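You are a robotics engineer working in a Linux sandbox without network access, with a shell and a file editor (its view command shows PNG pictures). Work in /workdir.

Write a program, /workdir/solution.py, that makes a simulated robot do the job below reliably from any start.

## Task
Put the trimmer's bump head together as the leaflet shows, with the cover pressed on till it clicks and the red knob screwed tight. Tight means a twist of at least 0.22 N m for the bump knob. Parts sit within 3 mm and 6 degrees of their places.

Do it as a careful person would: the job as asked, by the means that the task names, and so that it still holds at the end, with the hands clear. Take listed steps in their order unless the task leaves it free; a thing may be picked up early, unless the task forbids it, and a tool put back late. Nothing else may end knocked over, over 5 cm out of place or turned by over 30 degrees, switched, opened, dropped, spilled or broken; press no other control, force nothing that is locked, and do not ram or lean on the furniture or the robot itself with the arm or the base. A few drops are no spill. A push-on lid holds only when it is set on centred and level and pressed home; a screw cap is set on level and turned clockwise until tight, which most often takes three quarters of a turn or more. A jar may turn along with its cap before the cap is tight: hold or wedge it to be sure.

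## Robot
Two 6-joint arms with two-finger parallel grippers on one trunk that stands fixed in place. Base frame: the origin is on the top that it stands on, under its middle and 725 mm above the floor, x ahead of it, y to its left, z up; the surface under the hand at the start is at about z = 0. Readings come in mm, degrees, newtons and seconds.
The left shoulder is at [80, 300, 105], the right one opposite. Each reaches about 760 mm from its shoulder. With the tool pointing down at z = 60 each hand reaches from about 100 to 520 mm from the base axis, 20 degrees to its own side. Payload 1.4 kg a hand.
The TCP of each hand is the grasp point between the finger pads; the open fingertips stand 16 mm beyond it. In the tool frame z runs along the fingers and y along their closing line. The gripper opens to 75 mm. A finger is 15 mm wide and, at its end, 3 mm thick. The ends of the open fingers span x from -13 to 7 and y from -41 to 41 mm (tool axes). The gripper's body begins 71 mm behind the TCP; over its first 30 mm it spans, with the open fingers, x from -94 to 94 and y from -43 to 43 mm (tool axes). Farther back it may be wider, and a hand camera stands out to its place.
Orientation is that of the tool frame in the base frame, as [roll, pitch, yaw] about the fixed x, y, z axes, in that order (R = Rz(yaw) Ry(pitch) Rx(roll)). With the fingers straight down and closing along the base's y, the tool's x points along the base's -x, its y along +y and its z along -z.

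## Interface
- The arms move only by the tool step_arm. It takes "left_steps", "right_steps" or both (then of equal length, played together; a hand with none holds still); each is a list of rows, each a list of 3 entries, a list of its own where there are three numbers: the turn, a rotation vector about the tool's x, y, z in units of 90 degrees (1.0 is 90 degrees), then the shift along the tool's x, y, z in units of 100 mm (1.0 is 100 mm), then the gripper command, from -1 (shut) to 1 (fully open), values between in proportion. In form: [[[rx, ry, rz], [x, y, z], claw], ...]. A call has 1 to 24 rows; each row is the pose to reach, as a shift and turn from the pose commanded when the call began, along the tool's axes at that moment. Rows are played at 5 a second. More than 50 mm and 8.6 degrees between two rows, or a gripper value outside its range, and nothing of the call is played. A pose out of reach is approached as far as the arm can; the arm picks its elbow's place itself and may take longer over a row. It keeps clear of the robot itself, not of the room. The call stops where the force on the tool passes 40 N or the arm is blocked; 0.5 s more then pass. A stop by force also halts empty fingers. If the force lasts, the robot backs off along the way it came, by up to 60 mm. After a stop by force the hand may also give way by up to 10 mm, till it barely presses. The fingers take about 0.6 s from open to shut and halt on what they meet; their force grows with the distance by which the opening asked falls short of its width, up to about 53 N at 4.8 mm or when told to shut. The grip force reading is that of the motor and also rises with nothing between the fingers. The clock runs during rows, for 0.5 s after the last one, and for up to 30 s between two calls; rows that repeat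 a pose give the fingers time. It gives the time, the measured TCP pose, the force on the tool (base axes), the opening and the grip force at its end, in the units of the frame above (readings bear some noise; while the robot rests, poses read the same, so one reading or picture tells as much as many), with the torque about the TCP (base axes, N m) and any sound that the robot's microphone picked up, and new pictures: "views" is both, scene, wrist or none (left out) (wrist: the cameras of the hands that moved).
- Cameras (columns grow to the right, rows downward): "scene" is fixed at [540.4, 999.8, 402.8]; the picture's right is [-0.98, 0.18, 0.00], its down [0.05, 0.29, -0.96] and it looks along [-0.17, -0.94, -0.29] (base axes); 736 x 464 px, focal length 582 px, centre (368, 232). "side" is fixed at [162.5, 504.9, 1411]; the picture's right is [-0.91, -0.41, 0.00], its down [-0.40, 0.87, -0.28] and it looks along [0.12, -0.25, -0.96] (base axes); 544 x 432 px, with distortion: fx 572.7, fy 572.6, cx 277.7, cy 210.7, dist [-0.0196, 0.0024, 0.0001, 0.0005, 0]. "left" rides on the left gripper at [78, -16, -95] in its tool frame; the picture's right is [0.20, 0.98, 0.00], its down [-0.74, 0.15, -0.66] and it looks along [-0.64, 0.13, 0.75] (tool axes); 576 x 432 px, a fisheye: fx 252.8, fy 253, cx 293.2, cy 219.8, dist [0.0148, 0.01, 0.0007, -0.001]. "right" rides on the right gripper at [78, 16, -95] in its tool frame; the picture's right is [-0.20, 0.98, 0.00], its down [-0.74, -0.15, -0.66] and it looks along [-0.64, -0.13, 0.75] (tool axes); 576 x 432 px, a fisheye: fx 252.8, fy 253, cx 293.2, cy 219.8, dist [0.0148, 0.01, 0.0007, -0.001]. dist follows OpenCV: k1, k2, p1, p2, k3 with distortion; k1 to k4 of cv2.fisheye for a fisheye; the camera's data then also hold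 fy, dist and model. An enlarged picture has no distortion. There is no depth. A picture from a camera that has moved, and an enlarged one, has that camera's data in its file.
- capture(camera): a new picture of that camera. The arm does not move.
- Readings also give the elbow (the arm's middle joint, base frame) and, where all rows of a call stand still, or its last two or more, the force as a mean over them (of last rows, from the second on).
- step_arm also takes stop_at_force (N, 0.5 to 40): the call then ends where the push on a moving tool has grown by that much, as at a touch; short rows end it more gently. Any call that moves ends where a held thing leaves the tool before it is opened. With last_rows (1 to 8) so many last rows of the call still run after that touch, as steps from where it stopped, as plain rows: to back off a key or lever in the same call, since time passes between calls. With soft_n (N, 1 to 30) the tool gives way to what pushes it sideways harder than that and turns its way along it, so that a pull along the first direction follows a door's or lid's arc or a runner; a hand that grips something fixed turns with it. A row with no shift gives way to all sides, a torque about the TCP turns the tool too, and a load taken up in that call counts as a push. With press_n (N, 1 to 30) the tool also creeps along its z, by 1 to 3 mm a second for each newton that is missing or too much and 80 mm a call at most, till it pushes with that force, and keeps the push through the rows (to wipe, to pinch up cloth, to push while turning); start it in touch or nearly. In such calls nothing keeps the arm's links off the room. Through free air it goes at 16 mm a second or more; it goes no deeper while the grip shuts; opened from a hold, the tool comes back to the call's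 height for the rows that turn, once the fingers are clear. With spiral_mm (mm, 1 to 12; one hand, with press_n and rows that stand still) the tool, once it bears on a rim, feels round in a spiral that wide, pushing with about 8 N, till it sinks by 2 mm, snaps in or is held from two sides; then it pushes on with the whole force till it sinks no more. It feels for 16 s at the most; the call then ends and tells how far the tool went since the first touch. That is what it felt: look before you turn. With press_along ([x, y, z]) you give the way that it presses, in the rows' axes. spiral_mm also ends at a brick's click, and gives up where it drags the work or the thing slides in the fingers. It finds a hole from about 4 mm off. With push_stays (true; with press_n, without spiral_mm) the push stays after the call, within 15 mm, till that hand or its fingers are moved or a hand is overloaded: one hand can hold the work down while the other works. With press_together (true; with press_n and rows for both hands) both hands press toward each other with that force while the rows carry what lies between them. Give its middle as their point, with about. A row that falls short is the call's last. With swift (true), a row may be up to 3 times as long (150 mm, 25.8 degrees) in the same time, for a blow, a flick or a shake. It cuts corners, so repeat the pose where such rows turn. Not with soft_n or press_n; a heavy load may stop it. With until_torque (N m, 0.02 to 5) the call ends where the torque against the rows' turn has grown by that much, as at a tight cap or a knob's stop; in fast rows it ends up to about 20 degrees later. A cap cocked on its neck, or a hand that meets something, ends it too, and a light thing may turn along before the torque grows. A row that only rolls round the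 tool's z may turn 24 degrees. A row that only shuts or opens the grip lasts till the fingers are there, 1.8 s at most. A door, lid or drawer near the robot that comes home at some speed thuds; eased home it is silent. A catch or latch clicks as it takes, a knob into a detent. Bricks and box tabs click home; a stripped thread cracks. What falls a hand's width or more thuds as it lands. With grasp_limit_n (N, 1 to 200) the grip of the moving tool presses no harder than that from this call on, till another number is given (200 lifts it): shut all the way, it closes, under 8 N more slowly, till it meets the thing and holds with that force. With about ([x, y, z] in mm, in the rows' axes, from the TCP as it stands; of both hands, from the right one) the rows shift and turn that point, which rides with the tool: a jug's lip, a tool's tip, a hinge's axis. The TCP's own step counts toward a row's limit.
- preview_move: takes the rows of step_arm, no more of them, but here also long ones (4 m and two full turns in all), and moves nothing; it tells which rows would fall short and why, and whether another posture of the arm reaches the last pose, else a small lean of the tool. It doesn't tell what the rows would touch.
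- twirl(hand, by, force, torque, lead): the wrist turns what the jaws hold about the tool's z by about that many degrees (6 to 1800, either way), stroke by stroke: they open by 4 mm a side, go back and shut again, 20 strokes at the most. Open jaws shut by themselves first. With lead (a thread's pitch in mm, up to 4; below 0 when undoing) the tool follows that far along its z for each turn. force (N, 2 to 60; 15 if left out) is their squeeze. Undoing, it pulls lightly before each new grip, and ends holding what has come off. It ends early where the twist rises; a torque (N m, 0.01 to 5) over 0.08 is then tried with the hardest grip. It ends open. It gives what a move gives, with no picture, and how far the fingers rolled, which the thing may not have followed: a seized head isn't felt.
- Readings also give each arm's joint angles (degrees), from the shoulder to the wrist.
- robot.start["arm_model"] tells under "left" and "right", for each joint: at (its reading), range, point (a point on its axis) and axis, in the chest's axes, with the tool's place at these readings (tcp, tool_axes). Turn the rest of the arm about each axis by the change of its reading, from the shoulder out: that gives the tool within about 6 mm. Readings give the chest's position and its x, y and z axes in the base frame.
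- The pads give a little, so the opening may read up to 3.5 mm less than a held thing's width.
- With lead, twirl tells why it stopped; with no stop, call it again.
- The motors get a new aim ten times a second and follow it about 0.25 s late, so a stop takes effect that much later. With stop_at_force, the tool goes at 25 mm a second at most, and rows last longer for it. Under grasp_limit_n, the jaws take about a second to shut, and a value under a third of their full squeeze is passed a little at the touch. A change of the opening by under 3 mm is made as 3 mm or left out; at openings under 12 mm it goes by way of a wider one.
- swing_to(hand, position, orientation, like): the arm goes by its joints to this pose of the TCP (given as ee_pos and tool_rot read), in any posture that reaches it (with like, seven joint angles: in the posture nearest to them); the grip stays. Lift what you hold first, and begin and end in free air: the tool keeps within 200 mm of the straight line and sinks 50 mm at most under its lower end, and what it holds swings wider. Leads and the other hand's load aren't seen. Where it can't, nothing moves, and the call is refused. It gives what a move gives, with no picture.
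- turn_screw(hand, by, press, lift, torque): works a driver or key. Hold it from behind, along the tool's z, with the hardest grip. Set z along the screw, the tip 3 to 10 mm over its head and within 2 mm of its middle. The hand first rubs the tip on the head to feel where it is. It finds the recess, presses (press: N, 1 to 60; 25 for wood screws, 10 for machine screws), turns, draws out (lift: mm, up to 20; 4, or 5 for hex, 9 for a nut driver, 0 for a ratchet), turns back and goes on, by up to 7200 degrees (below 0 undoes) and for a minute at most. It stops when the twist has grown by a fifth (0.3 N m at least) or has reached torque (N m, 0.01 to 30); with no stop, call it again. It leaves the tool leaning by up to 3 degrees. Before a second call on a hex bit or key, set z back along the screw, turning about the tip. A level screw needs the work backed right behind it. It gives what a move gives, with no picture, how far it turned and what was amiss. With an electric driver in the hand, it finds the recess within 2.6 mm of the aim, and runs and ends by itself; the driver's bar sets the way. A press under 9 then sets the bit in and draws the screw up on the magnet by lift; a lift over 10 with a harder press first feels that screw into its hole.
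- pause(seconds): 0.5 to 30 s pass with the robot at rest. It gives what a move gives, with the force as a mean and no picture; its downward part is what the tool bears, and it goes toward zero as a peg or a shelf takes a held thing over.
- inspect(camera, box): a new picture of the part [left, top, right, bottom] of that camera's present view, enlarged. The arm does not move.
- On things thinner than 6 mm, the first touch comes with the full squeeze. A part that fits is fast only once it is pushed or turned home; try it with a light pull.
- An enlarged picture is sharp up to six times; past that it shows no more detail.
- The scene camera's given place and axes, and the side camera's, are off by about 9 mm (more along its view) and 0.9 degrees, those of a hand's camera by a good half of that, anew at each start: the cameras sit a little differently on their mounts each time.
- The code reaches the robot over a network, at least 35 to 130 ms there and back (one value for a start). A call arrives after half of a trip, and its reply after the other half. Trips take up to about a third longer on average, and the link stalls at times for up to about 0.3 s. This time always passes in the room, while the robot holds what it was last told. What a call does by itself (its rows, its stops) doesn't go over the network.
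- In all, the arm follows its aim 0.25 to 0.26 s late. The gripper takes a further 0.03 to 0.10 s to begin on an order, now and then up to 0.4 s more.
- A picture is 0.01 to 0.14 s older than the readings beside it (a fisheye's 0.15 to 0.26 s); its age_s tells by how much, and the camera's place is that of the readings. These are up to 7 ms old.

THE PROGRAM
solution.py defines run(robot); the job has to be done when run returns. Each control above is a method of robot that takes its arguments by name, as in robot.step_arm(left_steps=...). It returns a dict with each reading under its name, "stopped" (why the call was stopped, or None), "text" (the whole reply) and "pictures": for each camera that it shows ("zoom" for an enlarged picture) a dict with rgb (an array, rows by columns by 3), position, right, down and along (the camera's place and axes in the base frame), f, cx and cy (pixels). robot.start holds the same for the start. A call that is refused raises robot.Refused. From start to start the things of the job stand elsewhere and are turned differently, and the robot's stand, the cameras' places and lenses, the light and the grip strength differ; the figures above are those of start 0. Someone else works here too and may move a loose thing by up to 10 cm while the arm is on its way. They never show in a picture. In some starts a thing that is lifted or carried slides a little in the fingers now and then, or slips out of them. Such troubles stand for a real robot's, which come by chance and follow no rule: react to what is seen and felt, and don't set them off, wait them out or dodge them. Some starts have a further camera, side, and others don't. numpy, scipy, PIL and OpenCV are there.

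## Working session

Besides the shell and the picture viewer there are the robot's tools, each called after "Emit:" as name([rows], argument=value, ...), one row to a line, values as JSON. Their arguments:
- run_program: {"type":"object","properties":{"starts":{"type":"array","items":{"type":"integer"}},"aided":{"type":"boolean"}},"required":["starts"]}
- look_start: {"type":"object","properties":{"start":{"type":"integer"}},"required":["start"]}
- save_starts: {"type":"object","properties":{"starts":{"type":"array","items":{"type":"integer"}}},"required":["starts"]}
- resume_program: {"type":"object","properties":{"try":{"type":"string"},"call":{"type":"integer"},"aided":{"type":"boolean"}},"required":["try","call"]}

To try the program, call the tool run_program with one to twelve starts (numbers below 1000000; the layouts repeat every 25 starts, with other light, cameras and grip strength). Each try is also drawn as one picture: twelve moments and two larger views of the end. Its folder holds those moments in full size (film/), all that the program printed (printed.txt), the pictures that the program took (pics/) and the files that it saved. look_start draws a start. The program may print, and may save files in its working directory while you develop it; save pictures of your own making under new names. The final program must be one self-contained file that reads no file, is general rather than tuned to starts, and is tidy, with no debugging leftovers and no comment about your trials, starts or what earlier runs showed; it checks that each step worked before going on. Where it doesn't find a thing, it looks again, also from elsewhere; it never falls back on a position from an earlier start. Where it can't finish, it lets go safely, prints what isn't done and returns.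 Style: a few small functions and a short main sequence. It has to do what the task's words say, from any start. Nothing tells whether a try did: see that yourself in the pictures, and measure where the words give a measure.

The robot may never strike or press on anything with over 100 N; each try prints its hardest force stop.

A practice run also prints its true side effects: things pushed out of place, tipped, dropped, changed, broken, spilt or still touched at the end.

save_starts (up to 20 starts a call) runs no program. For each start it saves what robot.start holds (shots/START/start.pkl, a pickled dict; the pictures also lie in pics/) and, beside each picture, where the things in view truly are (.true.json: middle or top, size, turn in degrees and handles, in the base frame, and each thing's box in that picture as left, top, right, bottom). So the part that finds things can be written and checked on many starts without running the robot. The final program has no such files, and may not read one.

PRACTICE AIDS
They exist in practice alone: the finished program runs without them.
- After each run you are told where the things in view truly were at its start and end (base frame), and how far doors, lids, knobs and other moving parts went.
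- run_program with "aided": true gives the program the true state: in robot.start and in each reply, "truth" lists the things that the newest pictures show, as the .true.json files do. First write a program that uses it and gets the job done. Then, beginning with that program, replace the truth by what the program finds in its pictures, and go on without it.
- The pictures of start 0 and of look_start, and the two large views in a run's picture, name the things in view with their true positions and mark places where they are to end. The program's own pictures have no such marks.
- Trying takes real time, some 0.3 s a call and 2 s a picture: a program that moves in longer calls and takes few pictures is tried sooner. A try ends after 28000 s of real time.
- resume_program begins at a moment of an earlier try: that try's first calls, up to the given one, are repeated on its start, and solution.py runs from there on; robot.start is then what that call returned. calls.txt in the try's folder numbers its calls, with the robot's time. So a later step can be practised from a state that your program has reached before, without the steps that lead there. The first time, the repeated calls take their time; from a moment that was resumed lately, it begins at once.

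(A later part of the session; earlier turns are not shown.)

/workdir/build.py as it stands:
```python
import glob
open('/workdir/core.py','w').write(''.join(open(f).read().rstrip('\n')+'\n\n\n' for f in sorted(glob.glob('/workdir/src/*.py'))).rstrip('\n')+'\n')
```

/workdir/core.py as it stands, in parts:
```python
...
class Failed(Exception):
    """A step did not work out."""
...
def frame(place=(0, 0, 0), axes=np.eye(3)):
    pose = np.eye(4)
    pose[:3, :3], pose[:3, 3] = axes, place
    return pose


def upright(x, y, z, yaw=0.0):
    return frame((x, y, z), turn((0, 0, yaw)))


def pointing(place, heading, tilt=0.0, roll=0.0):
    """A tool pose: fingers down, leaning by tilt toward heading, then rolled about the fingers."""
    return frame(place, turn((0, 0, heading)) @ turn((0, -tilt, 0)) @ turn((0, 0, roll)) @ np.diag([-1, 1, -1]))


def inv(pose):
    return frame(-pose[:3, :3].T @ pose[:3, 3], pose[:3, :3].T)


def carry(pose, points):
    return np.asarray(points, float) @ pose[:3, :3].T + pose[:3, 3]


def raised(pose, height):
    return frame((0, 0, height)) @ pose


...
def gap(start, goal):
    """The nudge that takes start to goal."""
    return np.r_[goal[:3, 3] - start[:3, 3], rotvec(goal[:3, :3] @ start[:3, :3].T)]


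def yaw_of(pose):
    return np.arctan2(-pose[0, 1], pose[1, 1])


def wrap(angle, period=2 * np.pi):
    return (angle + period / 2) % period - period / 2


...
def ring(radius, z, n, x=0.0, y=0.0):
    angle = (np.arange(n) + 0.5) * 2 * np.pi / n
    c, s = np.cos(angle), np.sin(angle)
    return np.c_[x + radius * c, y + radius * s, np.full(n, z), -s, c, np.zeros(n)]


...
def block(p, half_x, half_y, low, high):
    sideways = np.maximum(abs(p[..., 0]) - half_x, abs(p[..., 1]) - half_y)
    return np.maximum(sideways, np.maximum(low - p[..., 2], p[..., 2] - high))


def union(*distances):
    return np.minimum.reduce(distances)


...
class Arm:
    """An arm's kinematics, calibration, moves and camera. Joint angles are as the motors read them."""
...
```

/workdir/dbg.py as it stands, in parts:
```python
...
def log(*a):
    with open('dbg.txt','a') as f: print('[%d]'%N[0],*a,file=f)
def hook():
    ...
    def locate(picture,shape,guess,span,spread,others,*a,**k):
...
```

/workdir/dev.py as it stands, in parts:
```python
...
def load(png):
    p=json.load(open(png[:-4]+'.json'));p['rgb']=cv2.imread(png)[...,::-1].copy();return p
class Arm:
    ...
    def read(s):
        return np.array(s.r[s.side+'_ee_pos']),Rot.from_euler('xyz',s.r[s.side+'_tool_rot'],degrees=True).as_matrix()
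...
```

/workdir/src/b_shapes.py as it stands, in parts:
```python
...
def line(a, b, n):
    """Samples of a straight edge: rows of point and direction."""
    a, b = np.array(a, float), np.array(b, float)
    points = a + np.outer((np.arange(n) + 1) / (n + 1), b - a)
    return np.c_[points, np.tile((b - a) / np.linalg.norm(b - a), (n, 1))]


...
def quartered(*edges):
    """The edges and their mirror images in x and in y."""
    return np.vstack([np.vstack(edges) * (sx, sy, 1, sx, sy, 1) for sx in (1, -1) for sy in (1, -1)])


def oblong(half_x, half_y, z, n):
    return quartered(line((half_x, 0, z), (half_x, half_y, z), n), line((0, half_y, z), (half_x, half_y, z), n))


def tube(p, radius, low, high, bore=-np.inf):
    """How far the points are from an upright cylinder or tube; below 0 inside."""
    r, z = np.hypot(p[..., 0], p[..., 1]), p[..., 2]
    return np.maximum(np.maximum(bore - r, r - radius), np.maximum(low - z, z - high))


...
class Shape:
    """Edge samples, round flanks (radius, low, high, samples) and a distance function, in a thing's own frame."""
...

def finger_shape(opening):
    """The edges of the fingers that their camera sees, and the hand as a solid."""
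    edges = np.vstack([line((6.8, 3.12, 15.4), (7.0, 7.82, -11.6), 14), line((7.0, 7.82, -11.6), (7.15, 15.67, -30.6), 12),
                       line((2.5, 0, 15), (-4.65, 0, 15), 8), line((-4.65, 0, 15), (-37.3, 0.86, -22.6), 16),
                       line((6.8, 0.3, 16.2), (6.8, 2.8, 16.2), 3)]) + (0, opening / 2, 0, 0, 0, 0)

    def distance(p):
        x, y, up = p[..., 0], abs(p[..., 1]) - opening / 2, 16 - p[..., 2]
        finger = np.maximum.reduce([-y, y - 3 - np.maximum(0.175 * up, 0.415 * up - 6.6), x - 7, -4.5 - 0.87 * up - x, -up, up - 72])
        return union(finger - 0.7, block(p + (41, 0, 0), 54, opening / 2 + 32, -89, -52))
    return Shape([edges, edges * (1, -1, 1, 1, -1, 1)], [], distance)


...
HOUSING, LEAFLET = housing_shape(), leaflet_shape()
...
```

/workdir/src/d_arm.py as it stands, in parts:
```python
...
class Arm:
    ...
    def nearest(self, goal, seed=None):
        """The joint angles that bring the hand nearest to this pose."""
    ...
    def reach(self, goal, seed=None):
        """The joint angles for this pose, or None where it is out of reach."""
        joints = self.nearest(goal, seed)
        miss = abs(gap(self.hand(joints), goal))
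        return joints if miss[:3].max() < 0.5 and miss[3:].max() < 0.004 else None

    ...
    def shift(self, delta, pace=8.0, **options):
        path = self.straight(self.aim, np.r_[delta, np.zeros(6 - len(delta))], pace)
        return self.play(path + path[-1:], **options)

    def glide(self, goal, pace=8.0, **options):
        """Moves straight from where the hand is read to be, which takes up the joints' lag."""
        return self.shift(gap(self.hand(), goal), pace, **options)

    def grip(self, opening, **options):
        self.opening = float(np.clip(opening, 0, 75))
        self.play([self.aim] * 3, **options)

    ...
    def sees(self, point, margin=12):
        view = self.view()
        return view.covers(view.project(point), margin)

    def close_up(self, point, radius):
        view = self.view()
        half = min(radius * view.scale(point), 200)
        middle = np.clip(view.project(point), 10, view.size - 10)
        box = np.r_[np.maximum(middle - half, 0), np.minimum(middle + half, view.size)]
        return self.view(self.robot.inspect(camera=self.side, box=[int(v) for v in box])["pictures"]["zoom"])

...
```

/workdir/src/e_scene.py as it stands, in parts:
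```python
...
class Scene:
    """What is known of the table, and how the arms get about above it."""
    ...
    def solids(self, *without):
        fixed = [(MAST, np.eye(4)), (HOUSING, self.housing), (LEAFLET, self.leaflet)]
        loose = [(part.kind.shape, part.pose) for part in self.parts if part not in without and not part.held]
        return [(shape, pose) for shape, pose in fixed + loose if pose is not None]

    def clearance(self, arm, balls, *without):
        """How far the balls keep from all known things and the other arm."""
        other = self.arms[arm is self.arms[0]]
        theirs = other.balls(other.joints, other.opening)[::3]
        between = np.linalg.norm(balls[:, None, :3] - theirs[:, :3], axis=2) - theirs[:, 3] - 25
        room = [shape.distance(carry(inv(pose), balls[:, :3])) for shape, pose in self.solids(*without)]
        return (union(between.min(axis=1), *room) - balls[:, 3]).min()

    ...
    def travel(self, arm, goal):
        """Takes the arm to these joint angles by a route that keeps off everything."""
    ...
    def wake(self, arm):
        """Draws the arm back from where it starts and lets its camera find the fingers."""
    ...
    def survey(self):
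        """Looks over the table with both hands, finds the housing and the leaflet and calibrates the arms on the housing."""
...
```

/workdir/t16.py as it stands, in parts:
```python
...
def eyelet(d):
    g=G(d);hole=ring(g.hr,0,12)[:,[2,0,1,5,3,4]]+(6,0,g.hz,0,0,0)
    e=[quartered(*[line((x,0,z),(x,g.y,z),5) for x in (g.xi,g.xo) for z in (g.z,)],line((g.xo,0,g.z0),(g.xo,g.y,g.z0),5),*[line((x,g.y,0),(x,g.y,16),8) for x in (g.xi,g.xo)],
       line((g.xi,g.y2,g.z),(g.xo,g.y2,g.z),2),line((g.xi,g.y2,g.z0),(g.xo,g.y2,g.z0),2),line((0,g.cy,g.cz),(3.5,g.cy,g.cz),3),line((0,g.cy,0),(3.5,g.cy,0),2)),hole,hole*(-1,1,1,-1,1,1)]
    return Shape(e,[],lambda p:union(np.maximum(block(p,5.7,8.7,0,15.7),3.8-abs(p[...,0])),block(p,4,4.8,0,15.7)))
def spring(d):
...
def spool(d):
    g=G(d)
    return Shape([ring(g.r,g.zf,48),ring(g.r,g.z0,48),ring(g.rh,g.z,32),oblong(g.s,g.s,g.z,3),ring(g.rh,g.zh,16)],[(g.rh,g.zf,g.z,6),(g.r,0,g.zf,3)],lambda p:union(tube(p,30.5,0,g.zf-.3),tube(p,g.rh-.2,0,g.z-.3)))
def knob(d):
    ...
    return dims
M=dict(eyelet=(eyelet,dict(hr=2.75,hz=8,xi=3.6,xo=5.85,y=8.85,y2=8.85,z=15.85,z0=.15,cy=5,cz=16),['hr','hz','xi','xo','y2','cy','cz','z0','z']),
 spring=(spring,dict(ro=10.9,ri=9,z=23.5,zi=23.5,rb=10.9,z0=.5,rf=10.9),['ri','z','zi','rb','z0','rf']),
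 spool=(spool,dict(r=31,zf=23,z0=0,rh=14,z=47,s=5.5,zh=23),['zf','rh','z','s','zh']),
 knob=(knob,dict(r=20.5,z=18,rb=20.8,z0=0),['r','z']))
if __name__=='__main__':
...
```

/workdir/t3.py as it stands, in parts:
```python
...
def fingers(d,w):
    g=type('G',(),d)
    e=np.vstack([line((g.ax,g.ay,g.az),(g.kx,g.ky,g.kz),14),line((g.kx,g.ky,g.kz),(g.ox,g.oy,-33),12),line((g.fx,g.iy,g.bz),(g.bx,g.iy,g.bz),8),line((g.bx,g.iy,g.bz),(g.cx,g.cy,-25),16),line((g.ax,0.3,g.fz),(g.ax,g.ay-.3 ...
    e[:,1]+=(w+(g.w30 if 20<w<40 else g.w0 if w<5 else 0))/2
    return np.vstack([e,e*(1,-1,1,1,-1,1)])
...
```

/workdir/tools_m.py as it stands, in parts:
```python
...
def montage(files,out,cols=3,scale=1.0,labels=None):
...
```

View /workdir/tmp/m.png

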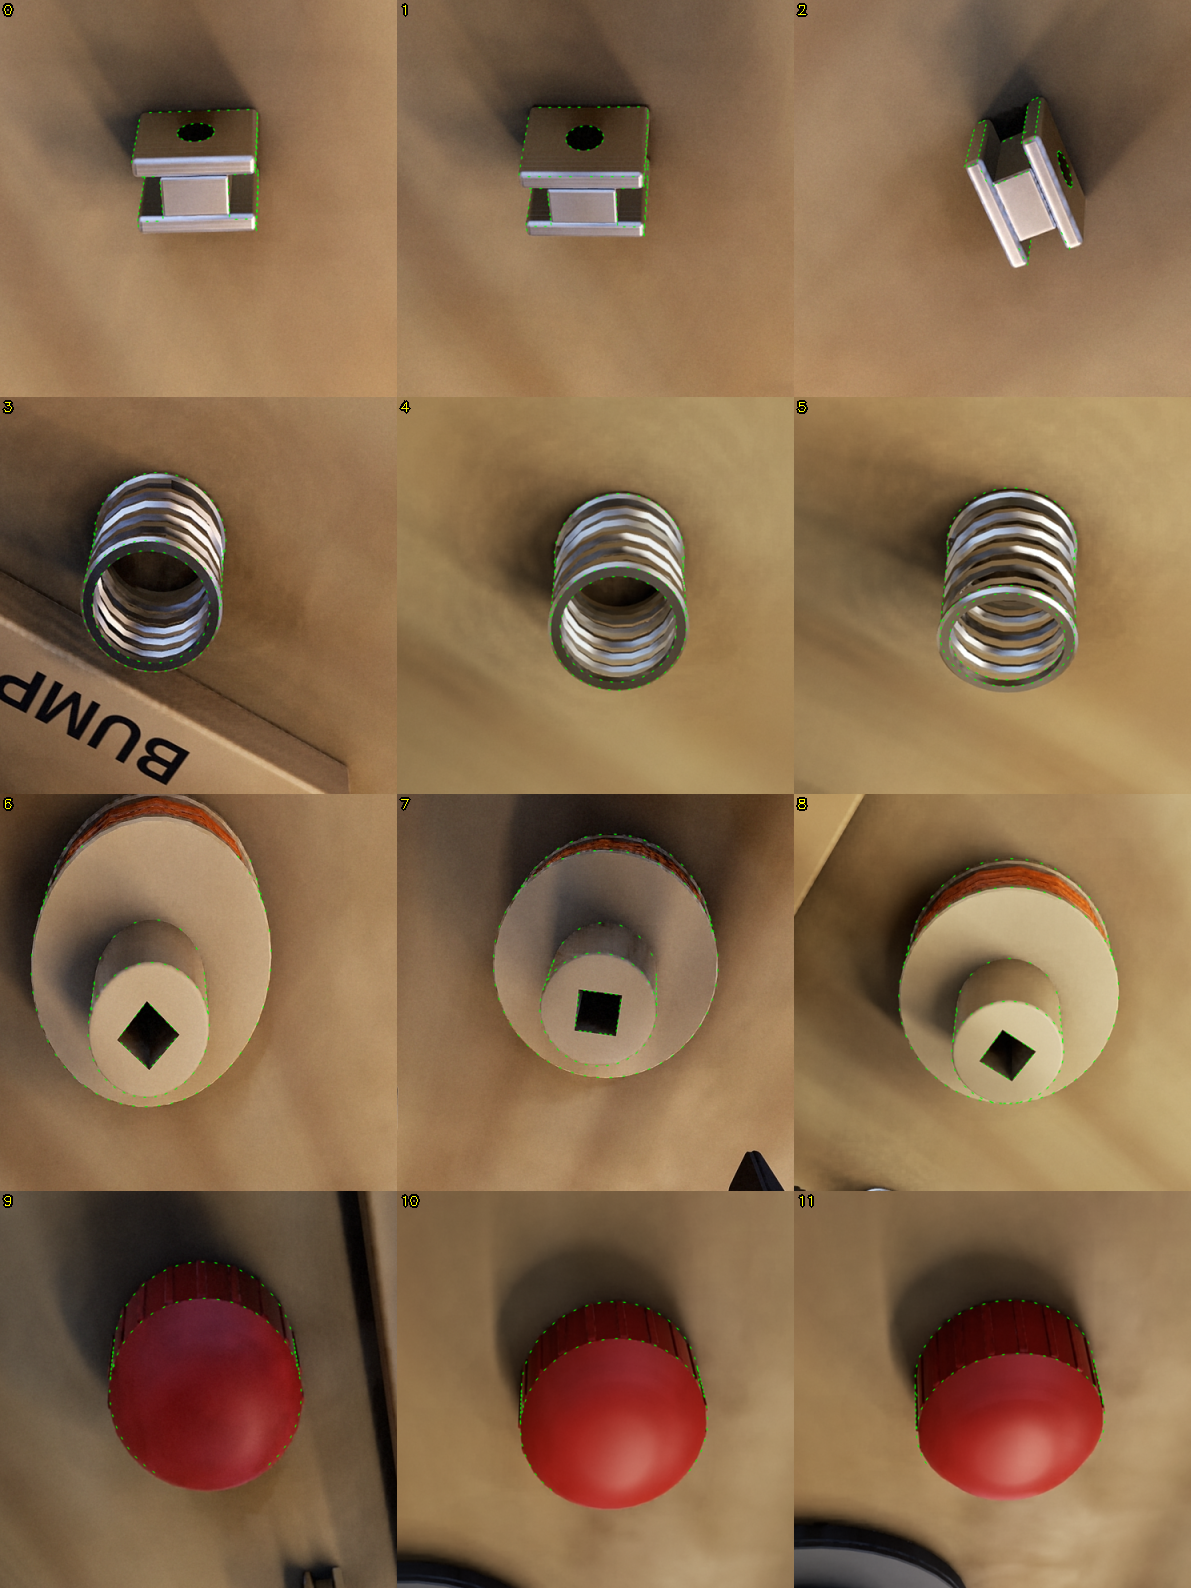

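```bash
cd /workdir && python3 - <<'E'
s=open('t16.py').read()
s=s.replace("union(np.maximum(block(p,5.7,8.7,0,15.7),3.8-abs(p[...,0])),block(p,4,4.8,0,15.7))","union(np.maximum(block(p,g.xo-.1,g.y-.1,0,g.z-.1),g.xi+.1-abs(p[...,0])),block(p,4,4.8,0,g.z-.1))")
s=s.replace("['hr','hz','xi','xo','y2','cy','cz','z0','z']","['hr','xi','xo','y2','cy','cz','z0','z']").replace("xi=3.6,xo=5.85","xi=3.45,xo=5.6")
s=s.replace("ring(g.r,g.z0,48),ring(g.rh,g.z,32),oblong","ring(g.r,g.z0,48),ring(g.r,g.z1,24),ring(g.r,g.z2,24),ring(g.rh,g.z,32),oblong").replace("s=5.5,zh=23),['zf','rh','z','s','zh']","s=5.25,zh=23,z1=2,z2=21),['zf','rh','s','zh','z0','z1','z2']").replace("rh=14,z=47","rh=14.5,z=47")
s=s.replace("['r','z'])","['r','z','z0'])").replace("dict(r=20.5,z=18,rb=20.8,z0=0)","dict(r=20.5,z=17,rb=20.5,z0=0)")
open('t16.py','w').write(s)
E
python3 t16.py eyelet spool knob; python3 -c "
import cv2
im=cv2.imread('/workdir/tmp/m.png');h,w=im.shape[0]//3,im.shape[1]//3
from tools_m import montage
montage([cv2.resize(im[r*h:(r+1)*h,c*w:(c+1)*w][60:-110,90:-80],None,fx=2.2,fy=2.2,interpolation=cv2.INTER_CUBIC) for r in (0,1) for c in range(3)],'/workdir/tmp/m.png',3)"
```

```text
0.44 0.42 0.38 0.48 0.42 0.38 0.40 0.47 0.54 0.41 0.46 0.49 0.44 0.43 0.40 0.42 
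{'hr': 2.69, 'hz': 8.0, 'xi': 3.44, 'xo': 5.33, 'y': 8.85, 'y2': 8.76, 'z': 15.5, 'z0': -0.0, 'cy': 4.91, 'cz': 15.77}
z [-1.6 -2.6 -2.8 -1.  -2.9 -2.  -2.5 -3.3  0.3 -1.3 -2.7 -2.1] [56.3 48.7 52.5 61.5 52.5 43.7 41.9 61.5 56.5 49.2 47.9 55.2]
0.50 0.05 0.41 0.43 0.38 0.33 0.38 0.33 0.33 
{'r': 31.0, 'zf': 23.36, 'z0': 4.08, 'rh': 14.48, 'z': 47.0, 's': 5.21, 'zh': 23.73, 'z1': 4.08, 'z2': 23.35}
z [ 2.2 -1.1  1.4 -0.5  0.   3.8  2.8  3.8] [49.  42.9 53.3 52.2 44.3 50.3 47.2 42.5]
0.46 0.08 0.51 0.48 0.37 0.42 0.45 0.45 
{'r': 20.58, 'z': 19.76, 'rb': 20.5, 'z0': 2.92}
z [ 4.1 -0.4 -0.1  0.6 -1.9 -1.3 -0.5] [50.8 53.5 38.3 48.6 49.6 41.9 51.2]
```

View /workdir/tmp/m.png

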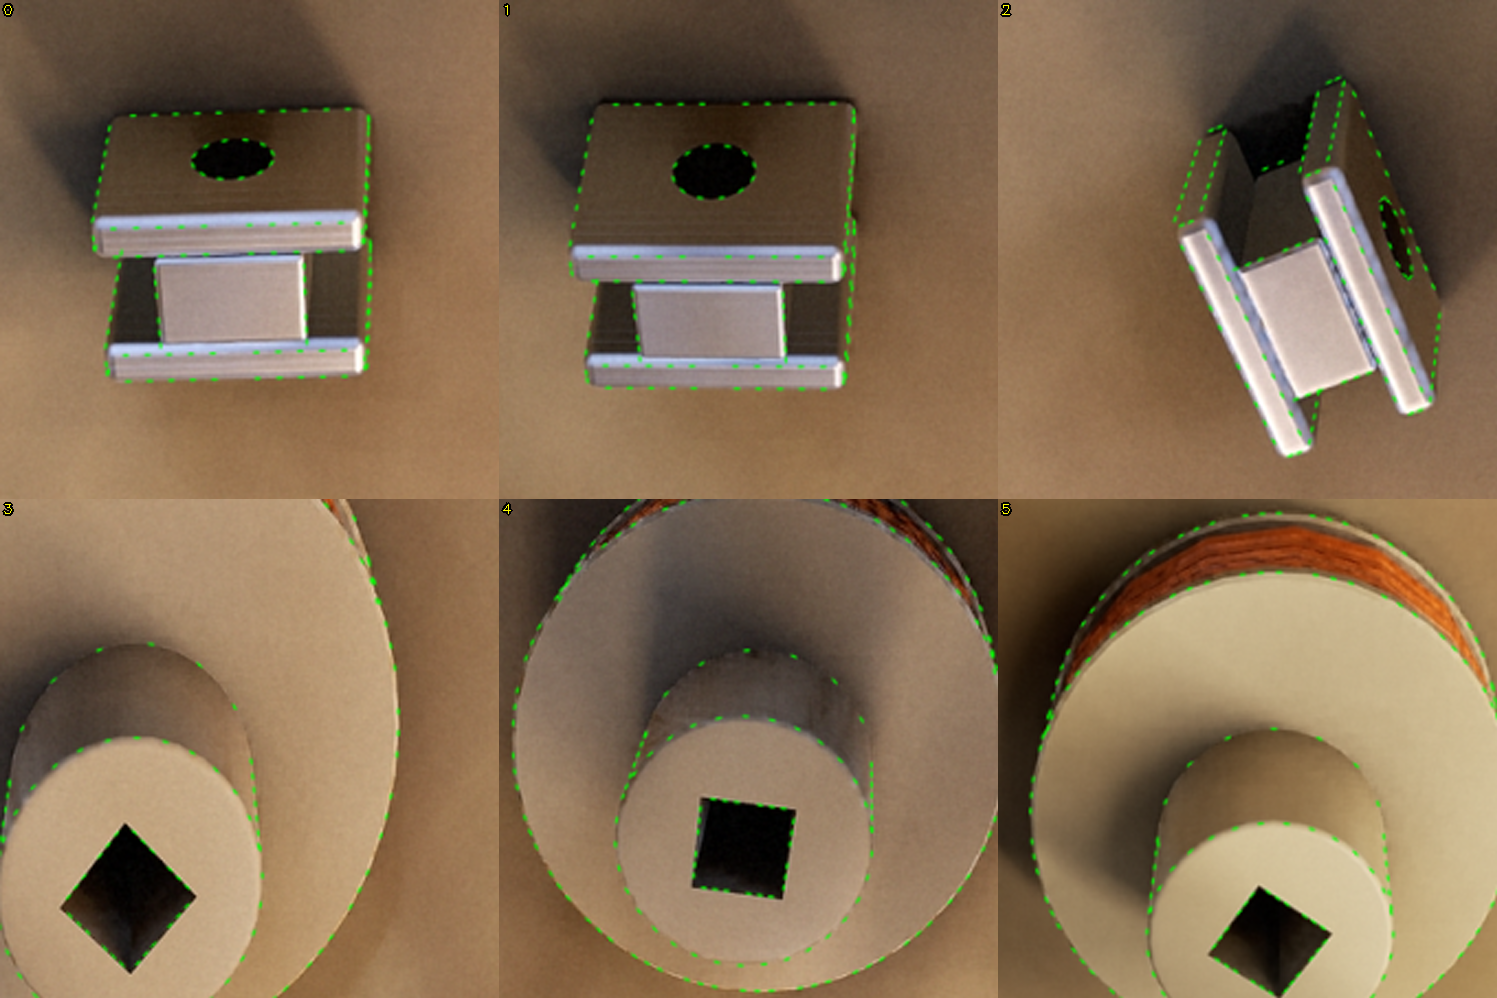

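```bash
cd /workdir && python3 - <<'E'
s=open('src/b_shapes.py').read()
i=s.index('def finger_shape')
s=s[:i]+'''def eyelet_shape():
    hole = ring(2.7, 0, 12)[:, [2, 0, 1, 5, 3, 4]] + (6, 0, 8, 0, 0, 0)
    flange = [line((x, 0, 15.65), (x, 8.85, 15.65), 5) for x in (3.45, 5.5)] + [line((5.5, 0, 0.1), (5.5, 8.85, 0.1), 5)]
    flange += [line((x, 8.8, 0), (x, 8.8, 16), 8) for x in (3.45, 5.5)] + [line((3.45, 8.8, z), (5.5, 8.8, z), 2) for z in (0.1, 15.65)]
    core = [line((0, 4.93, z), (3.4, 4.93, z), 3) for z in (0, 15.85)]
    return Shape([quartered(*flange, *core), hole, hole * (-1, 1, 1, -1, 1, 1)], [],
                 lambda p: union(np.maximum(block(p, 5.4, 8.7, 0.1, 15.55), 3.55 - abs(p[..., 0])), block(p, 4, 4.8, 0.1, 15.55)))


def spring_shape():
    return Shape([ring(10.9, 23.4, 40), ring(9.35, 23.4, 32), ring(11.3, 0.6, 40)], [(11, 1, 23, 10)],
                 lambda p: tube(p, 10.6, 0, 23.2, 9.5))


def spool_shape():
    edges = [ring(31, 4, 48), ring(31, 23.4, 48), ring(14.5, 23.6, 16), ring(14.5, 47, 32), oblong(5.2, 5.2, 47, 3)]
    return Shape(edges, [(31, 4, 23.4, 3), (14.5, 23.4, 47, 6)], lambda p: union(tube(p, 30.6, 4, 23.1), tube(p, 14.3, 0, 46.7)))


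def cover_shape():
    edges = [ring(49, 3, 64), ring(49, 9, 64), ring(25, 9, 20), ring(25, 22.5, 40), ring(16, 22.5, 32)]
    return Shape(edges, [(25, 9, 22.5, 3)], lambda p: union(tube(p, 48.7, 3, 8.7, 16.2), tube(p, 24.7, 0, 22.2, 16.2)))


def knob_shape():
    return Shape([ring(20.5, 3, 48), ring(20.55, 19.8, 48)], [(20.5, 3, 19.8, 8)],
                 lambda p: np.maximum(tube(p, 20.2, 0, 26), np.linalg.norm(p + (0, 0, 11), axis=-1) - 36.7))


'''+s[i:]
s+='''

@dataclass(eq=False)
class Kind:
    name: str
    shape: Shape
    radius: float
    height: float
    symmetry: int  # how often it looks the same in a full turn
    grips: list  # of (the hand's heading in the part's frame, the width there, the fingertips' height on it)
    entry: float  # the height of its foot where it begins to meet the assembly
    seat: float  # the height of its foot when it is home


ROUND = 24
EYELET = Kind("eyelet", eyelet_shape(), 10, 16, 2, [(0, 18, 8), (np.pi / 2, 12, 5)], 80, 64)
SPRING = Kind("spring", spring_shape(), 11, 24, ROUND, [(0, 22, 10)], 116.5, 48)
SPOOL = Kind("spool", spool_shape(), 31, 47, 4, [(k * np.pi / 12, 29, 31) for k in range(6)], 116.5, 68)
COVER = Kind("cover", cover_shape(), 49, 22.5, ROUND, [(0, 50, 12)], 116.5, 77)
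KNOB = Kind("knob", knob_shape(), 21, 26, ROUND, [(0, 41, 7)], 116.5, 100)


@dataclass(eq=False)
class Part:
    kind: Kind
    pose: np.ndarray = None  # in the base frame, while it lies somewhere known
    held: np.ndarray = None  # in the tool's frame, while it is in a hand
    home: bool = False

    def balls(self):
        """Balls round the held part, in the tool's frame."""
        size = min(self.kind.radius, self.kind.height / 2)
        centres = ring(self.kind.radius - size, size, 8)[:, :3]
        return np.c_[carry(self.held, centres), np.full(8, size)]
'''
open('src/b_shapes.py','w').write(s)
s=open('src/e_scene.py').read()
s=s.replace("if part not in without and not part.held]","if part not in without]")
open('src/e_scene.py','w').write(s)
E
cat > src/f_plan.py <<'E'
# ------------------------------------------------------------------ choosing how to take and set down a part

TILTS = np.radians([6, 12, 0, 18, 24, 30, 36, 44])
FINGER_ROOM = 9.0


@dataclass
class Grasp:
    tool: np.ndarray  # the tool's pose in the part's frame
    width: float
    rise: float  # how far the hand must rise for the fingertips to clear the part


def grasps(kind, tilts=TILTS):
    """All ways to hold a part, the handiest first."""
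    for tilt in tilts:
        for heading, width, tip in kind.grips:
            tool = pointing((0, 0, 0), heading, tilt)
            place = -carry(tool, (1.5, 0, 14))
            place[2] = tip - carry(tool, (7, 0, 16))[2]
            yield Grasp(frame(place) @ tool, width, kind.height - tip)


def turned_alike(pose, kind):
    return [pose @ upright(0, 0, 0, 2 * np.pi * k / kind.symmetry) for k in range(kind.symmetry)]


def stance(scene, arm, part, pose, grasp, rise, opening, off_axis=1.9):
    """Of the turns of pose that look alike, the one at which the hand best works from rise mm above; None if none does."""
    offset = pose[:3, 3] - arm.base
    bearing = np.arctan2(offset[1], offset[0])
    best, best_room = None, 0.0
    for option in sorted(turned_alike(pose, part.kind), key=lambda p: abs(wrap(yaw_of(p @ grasp.tool) - bearing))):
        tool = option @ grasp.tool
        if abs(wrap(yaw_of(tool) - bearing)) > off_axis:
            break
        high = arm.reach(raised(tool, rise))
        low = None if high is None else arm.reach(raised(tool, -5), high)
        if low is None:
            continue
        balls = np.vstack([arm.balls(arm.nearest(raised(tool, up), low), opening) for up in (0, rise / 2)])
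        if (balls[:, 2] - balls[:, 3]).min() < 1:
            continue
        room = scene.clearance(arm, balls, part)
        if room > best_room:
            best, best_room = option, room
        if room > 8:
            break
    return best
E
cat > src/g_hand.py <<'E'
# ------------------------------------------------------------------ taking and setting parts

def inspect_part(scene, arm, part, span):
    """Finds a part that stands on the table within span mm of its last known place."""
    kind = part.kind
    picture = arm.close_up(carry(part.pose, kind.shape.middle), kind.radius + span + 8)
    guess = upright(*part.pose[:2, 3], part.pose[2, 3], yaw_of(part.pose))
    fit = locate(picture, kind.shape, guess, span, [10, 10, 2.5, 0.008, 0.008, 0.1], [picture.hand, *scene.solids(part)],
                 (0,) if kind.symmetry == ROUND else (-0.08, 0, 0.08), (-3, 0, 3), 0.5)
    if fit.score < 0.25:
        raise Failed(f"the {kind.name} isn't where it was")
    part.pose = upright(*fit.pose[:3, 3], yaw_of(fit.pose))


def inspect_held(arm, picture, others=()):
    """Finds how the part lies in the fingers."""
    part, hand = arm.load, arm.hand()
    fit = locate(picture, part.kind.shape, hand @ part.held, 7, [3, 3, 3, 0.02, 0.02, 0.03], [picture.hand, *others], grain=0.5)
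    if fit.score < 0.2:
        raise Failed(f"the {part.kind.name} has slipped")
    part.held = inv(hand) @ fit.pose
    return fit.pose


def pick(scene, arm, part, grasp):
    arm.opening = min(grasp.width + 2 * FINGER_ROOM, 75)
    scene.travel(arm, arm.nearest(raised(part.pose @ grasp.tool, grasp.rise + 35)))
    for span, height in ((25, grasp.rise + 6), (8, 0), (5, 0)):
        inspect_part(scene, arm, part, span)
        arm.glide(raised(part.pose @ grasp.tool, height))
    arm.grip(0)
    if abs(arm.width - grasp.width + 1.5) > 4:
        raise Failed(f"the fingers missed the {part.kind.name}")
    arm.load, part.held, part.pose = part, inv(grasp.tool), None
    arm.shift((0, 0, 25))
    inspect_held(arm, arm.close_up(carry(arm.hand() @ part.held, part.kind.shape.middle), part.kind.radius + 16))


def inspect_both(scene, arm):
    """The held part's pose in the housing's frame, and the housing's pose, from one close-up."""
    part = arm.load
    point = carry(arm.hand() @ part.held, (0, 0, 0))
    picture = arm.close_up((point + carry(scene.housing, (0, 0, 70))) / 2, 70 if part.kind is EYELET else 90)
    pose = inspect_held(arm, picture, scene.solids())
    fit = locate(picture, HOUSING, scene.housing, 10, [4, 4, 3, 0.005, 0.005, 0.01],
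                 [picture.hand, (part.kind.shape, pose), *scene.solids()], grain=0.6)
    if fit.score < 0.2:
        raise Failed("the housing isn't seen")
    return inv(fit.pose) @ pose, fit.pose


def align(scene, arm, target, tolerance, tries=6):
    """Brings the held part to this pose in the housing's frame by what the camera sees."""
    for _ in range(tries):
        seen, housing = inspect_both(scene, arm)
        if arm.load.kind.symmetry == ROUND:
            target = upright(*target[:3, 3], yaw_of(seen))
        miss = gap(seen, target)
        if np.hypot(*miss[:2]) < tolerance and abs(miss[2]) < 2 and abs(miss[3:]).max() < 0.02:
            break
        arm.glide(housing @ target @ inv(arm.load.held))
    return seen
E
python3 build.py && cat >> dbg.py <<'E'
def truth(r,name=None):
    tr=r.get('truth') or []
    if isinstance(tr,dict): tr=tr['things']
    return [t for t in tr if name is None or name in t['name']]
KINDS={'line eyelet':EYELET,'coil spring':SPRING,'line spool':SPOOL,'spool cover':COVER,'bump knob':KNOB}
class Counter:
    def __init__(s,robot): s.r=robot;s.n=0;s.start=robot.start;s.Refused=robot.Refused
    def __getattr__(s,k):
        f=getattr(s.r,k)
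        def g(**kw): s.n+=1;return f(**kw)
        return g
def save(sc,tag):
    st=dict(housing=sc.housing,leaflet=sc.leaflet,n=sc.robot.n,parts=[(p.kind.name,p.pose,p.held,p.home) for p in sc.parts],
        arms=[{k:(v if k!='load' else (sc.parts.index(v) if v else None)) for k,v in vars(a).items() if k not in('robot','reply')} for a in sc.arms],
        sight=[(sc.arms.index(s[0]),*s[1:]) for s in sc.sightings])
    pickle.dump(st,open(tag+'.pkl','wb'));print('saved',tag,'call',sc.robot.n);log('saved',tag,sc.robot.n)
def restore(robot,path):
    st=pickle.load(open('/workdir/runs/'+path+'.pkl','rb'));sc=Scene.__new__(Scene);sc.robot=robot;robot.n=st['n'];K={k.name:k for k in KINDS.values()}
    sc.housing,sc.leaflet=st['housing'],st['leaflet'];sc.parts=[Part(K[p[0]],*p[1:]) for p in st['parts']];sc.arms=[]
    for d in st['arms']:
        a=Arm.__new__(Arm);vars(a).update(d);a.robot=robot;a.load=None if d['load'] is None else sc.parts[d['load']];a.reply=robot.start;sc.arms.append(a)
    sc.sightings=[(sc.arms[s[0]],*s[1:]) for s in st['sight']]
    return sc
def aided_parts(sc):
    T=truth(sc.robot.start)
    for t in T:
        if t['name'] in KINDS: sc.parts.append(Part(KINDS[t['name']],upright(*t['centre'][:2],0,np.radians(t['yaw']))))
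def tell(sc,name,cam='scene'):
    print('truth',[(t['centre'],t['yaw'],t['tilt']) for t in truth(sc.robot.capture(camera=cam),name)])
E
cat > solution.py <<'E'
import sys; sys.path.insert(0,'/workdir')
from dbg import *
def run(robot):
    hook();robot=Counter(robot);sc=Scene(robot)
    for a in sc.arms: sc.wake(a)
    views=sc.survey();aided_parts(sc);print([p.kind.name for p in sc.parts],sc.housing[:3,3]);save(sc,'s0')
E
```

```text
(no output)
```

Emit:
run_program(starts=[12], aided=true)

```text
start 12: the program ran to its end; ended at 70 s after 41 calls; force stops 0; side effects: none; picture: runs/014_start12/film.png
truly, at the start (base frame, mm): line eyelet middle [473.0, 376.0, 8.0], turned 137.0 degrees; line eyelet middle [375.0, 104.0, 8.0], turned 163.0 degrees; coil spring middle [468.0, 159.0, 12.0], turned -112.0 degrees; line spool middle [368.0, 218.0, 24.0], turned 53.0 degrees; spool cover middle [300.0, -62.0, 11.0], turned -41.0 degrees; bump knob middle [188.0, -94.0, 13.0], turned 96.0 degrees; flower pot middle [240.0, -410.0, 37.0], turned -135.0 degrees; flower pot middle [127.0, -481.0, 60.0], turned -135.0 degrees; leaflet middle [516.0, -89.0, 133.0], turned -136.0 degrees
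truly, at the end (base frame, mm): line eyelet middle [473.0, 376.0, 8.0], turned 137.0 degrees; line eyelet middle [375.0, 104.0, 8.0], turned 163.0 degrees; coil spring middle [468.0, 159.0, 12.0], turned -112.0 degrees; line spool middle [368.0, 218.0, 24.0], turned 53.0 degrees; spool cover middle [300.0, -62.0, 11.0], turned -41.0 degrees; bump knob middle [188.0, -94.0, 13.0], turned 96.0 degrees; flower pot middle [240.0, -410.0, 37.0], turned -135.0 degrees; flower pot middle [127.0, -481.0, 60.0], turned -135.0 degrees; leaflet middle [516.0, -89.0, 133.0], turned -136.0 degrees
['eyelet', 'eyelet', 'spring', 'spool', 'cover', 'knob'] [268.2 132.7   0. ]
saved s0 call 41
```

```bash
cd /workdir && cat >> dbg.py <<'E'
def direct(sc,part,seat,tilts=TILTS,grip=None):
    k=part.kind
    for g in grasps(k,tilts):
        if grip is not None and g.width!=grip: continue
        for a in sorted(sc.arms,key=lambda a:np.linalg.norm(a.base-sc.housing[:3,3])):
            s=stance(sc,a,part,sc.housing@seat,g,k.entry-seat[2,3]+6,g.width+5)
            if s is None: continue
            p=stance(sc,a,part,part.pose,g,g.rise+8,min(75,g.width+18))
            if p is not None: part.pose=p;log('plan',a.side,g.width,np.degrees(np.arccos(min(1,-g.tool[2,2]))));return a,g,inv(sc.housing)@s
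    print('no plan')
E
cat > solution.py <<'E'
import sys; sys.path.insert(0,'/workdir')
from dbg import *
def run(robot):
    hook();VERB[0]=True;robot=Counter(robot);sc=restore(robot,'014_start12/s0')
    for part,x,grip in ((sc.parts[0],41,18),(sc.parts[1],-41,12)):
        a,g,seat=direct(sc,part,upright(x,0,64),grip=grip)
        pick(sc,a,part,g);log('held',gap(inv(g.tool),part.held)*(1,1,1,57,57,57))
        sc.travel(a,a.nearest(sc.housing@raised(seat,30)@inv(part.held)))
        seen=align(sc,a,raised(seat,19),.5);log('seen',seen[:3,3])
        for k in range(6):
            a.shift((0,0,-2));seen,_=inspect_both(sc,a);log('seen',gap(seat,seen)*(1,1,1,57,57,57),'lag',gap(a.hand(),a.hand(a.aim))[:3])
        a.grip(g.width+5);a.close_up(carry(sc.housing,(x,0,75)),30);a.shift((0,0,40));tell(sc,'eyelet',a.side)
    save(sc,'s1')
E
```

```text
(no output)
```

Emit:
resume_program(try="014_start12", call=41, aided=true)

```text
start 12: the program crashed; ended at 70 s after 0 calls; force stops 0; side effects: none; picture: runs/015_start12/film.png
truly, at the start (base frame, mm): line eyelet middle [473.0, 376.0, 8.0], turned 137.0 degrees; line eyelet middle [375.0, 104.0, 8.0], turned 163.0 degrees; coil spring middle [468.0, 159.0, 12.0], turned -112.0 degrees; line spool middle [368.0, 218.0, 24.0], turned 53.0 degrees; spool cover middle [300.0, -62.0, 11.0], turned -41.0 degrees; bump knob middle [188.0, -94.0, 13.0], turned 96.0 degrees; flower pot middle [240.0, -410.0, 37.0], turned -135.0 degrees; flower pot middle [127.0, -481.0, 60.0], turned -135.0 degrees; leaflet middle [516.0, -89.0, 133.0], turned -136.0 degrees
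truly, at the end (base frame, mm): line eyelet middle [473.0, 376.0, 8.0], turned 137.0 degrees; line eyelet middle [375.0, 104.0, 8.0], turned 163.0 degrees; coil spring middle [468.0, 159.0, 12.0], turned -112.0 degrees; line spool middle [368.0, 218.0, 24.0], turned 53.0 degrees; spool cover middle [300.0, -62.0, 11.0], turned -41.0 degrees; bump knob middle [188.0, -94.0, 13.0], turned 96.0 degrees; flower pot middle [240.0, -410.0, 37.0], turned -135.0 degrees; flower pot middle [127.0, -481.0, 60.0], turned -135.0 degrees; leaflet middle [516.0, -89.0, 133.0], turned -136.0 degrees
no plan
Traceback (most recent call last):
  File "solution.py", line 6, in run
    a,g,seat=direct(sc,part,upright(x,0,64),grip=grip)
    ^^^^^^^^
TypeError: cannot unpack non-iterable NoneType object
```

```bash
cd /workdir && cat > t17.py <<'E'
from dbg import *
class R: start={}
sc=restore(R,'014_start12/s0');a=sc.arms[0];part=sc.parts[0];k=part.kind
print(np.degrees(yaw_of(sc.housing)),np.degrees(yaw_of(part.pose)))
for g in list(grasps(k))[:4]:
  for nm,pose,rise,op in (('seat',sc.housing@upright(41,0,64),22,g.width+5),('pick',part.pose,g.rise+8,g.width+18)):
    o=pose[:3,3]-a.base;b=np.arctan2(o[1],o[0])
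    for opt in turned_alike(pose,k):
        tool=opt@g.tool;hi=a.reach(raised(tool,rise));s=''
        if hi is not None:
            B=a.balls(a.nearest(tool,hi),op);s=(round((B[:,2]-B[:,3]).min(),1),round(sc.clearance(a,B,part),1))
        print(g.width,round(np.degrees(np.arccos(min(1,-g.tool[2,2])))),nm,round(np.degrees(wrap(yaw_of(tool)-b))),hi is not None,s)
E
python3 t17.py
```

```text
45.46211109600791 137.0
18 6 seat 76 True (np.float64(72.2), np.float64(-2.8))
18 6 seat -104 False 
18 6 pick 127 False 
18 6 pick -53 True (np.float64(8.2), np.float64(104.6))
12 6 seat 166 False 
12 6 seat -14 True (np.float64(69.2), np.float64(3.3))
12 6 pick -143 False 
12 6 pick 37 True (np.float64(5.2), np.float64(54.7))
18 12 seat 76 True (np.float64(72.3), np.float64(-2.4))
18 12 seat -104 False 
18 12 pick 127 False 
18 12 pick -53 True (np.float64(8.3), np.float64(104.6))
12 12 seat 166 False 
12 12 seat -14 True (np.float64(69.3), np.float64(4.3))
12 12 pick -143 False 
12 12 pick 37 True (np.float64(5.3), np.float64(44.0))
```

```bash
cd /workdir && python3 - <<'E'
s=open('src/b_shapes.py').read()
s=s.replace("""    grips: list  # of (the hand's heading in the part's frame, the width there, the fingertips' height on it)""","""    grips: list  # of (the hand's heading on it, its width there, the fingertips' height, how far short of home they stop)""")
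s=s.replace("[(0, 18, 8), (np.pi / 2, 12, 5)]","[(0, 18, 9, 9), (np.pi / 2, 12, 5, 0)]").replace("[(0, 22, 10)]","[(0, 22, 10, 0)]").replace("29, 31) for","29, 31, 0) for").replace("[(0, 50, 12)]","[(0, 50, 12, 0)]").replace("[(0, 41, 7)]","[(0, 41, 7, 0)]")
open('src/b_shapes.py','w').write(s)
s=open('src/f_plan.py').read()
s=s.replace("""to clear the part
""","""to clear the part
    short: float  # how far above its seat the part must be let go
""").replace("for heading, width, tip in kind.grips","for heading, width, tip, short in kind.grips").replace("kind.height - tip)","kind.height - tip, short)")
open('src/f_plan.py','w').write(s)
s=open('dbg.py').read()
s=s.replace("s=stance(sc,a,part,sc.housing@seat,g,k.entry-seat[2,3]+6,g.width+5)","s=stance(sc,a,part,sc.housing@raised(seat,g.short),g,k.entry-seat[2,3]+6-g.short,g.width+5)").replace("return a,g,inv(sc.housing)@s","return a,g,raised(inv(sc.housing)@s,-g.short)")
open('dbg.py','w').write(s)
E
python3 build.py && sed -i 's/for k in range(6):/for k in range(5 if grip==18 else 10):/' solution.py
```

```text
(no output)
```

Emit:
resume_program(try="014_start12", call=41, aided=true)

```text
start 12: the program ran to its end; ended at 150 s after 78 calls; force stops 0; side effects: none; picture: runs/016_start12/film.png
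truly, at the start (base frame, mm): line eyelet middle [473.0, 376.0, 8.0], turned 137.0 degrees; line eyelet middle [375.0, 104.0, 8.0], turned 163.0 degrees; coil spring middle [468.0, 159.0, 12.0], turned -112.0 degrees; line spool middle [368.0, 218.0, 24.0], turned 53.0 degrees; spool cover middle [300.0, -62.0, 11.0], turned -41.0 degrees; bump knob middle [188.0, -94.0, 13.0], turned 96.0 degrees; flower pot middle [240.0, -410.0, 37.0], turned -135.0 degrees; flower pot middle [127.0, -481.0, 60.0], turned -135.0 degrees; leaflet middle [516.0, -89.0, 133.0], turned -136.0 degrees
truly, at the end (base frame, mm): line eyelet middle [295.0, 156.0, 86.0], turned -132.0 degrees; line eyelet middle [241.0, 98.0, 86.0], turned -131.0 degrees; coil spring middle [468.0, 159.0, 12.0], turned -112.0 degrees; line spool middle [368.0, 218.0, 24.0], turned 53.0 degrees; spool cover middle [300.0, -62.0, 11.0], turned -41.0 degrees; bump knob middle [188.0, -94.0, 13.0], turned 96.0 degrees; flower pot middle [240.0, -410.0, 37.0], turned -135.0 degrees; flower pot middle [127.0, -481.0, 60.0], turned -135.0 degrees; leaflet middle [516.0, -89.0, 133.0], turned -136.0 degrees
truth [([295.0, 156.0, 86.0], -132.0, 59), ([375.0, 104.0, 8.0], 163.0, 0)]
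truth [([295.0, 156.0, 86.0], -132.0, 59), ([241.0, 98.0, 86.0], -131.0, 58)]
saved s1 call 119
```

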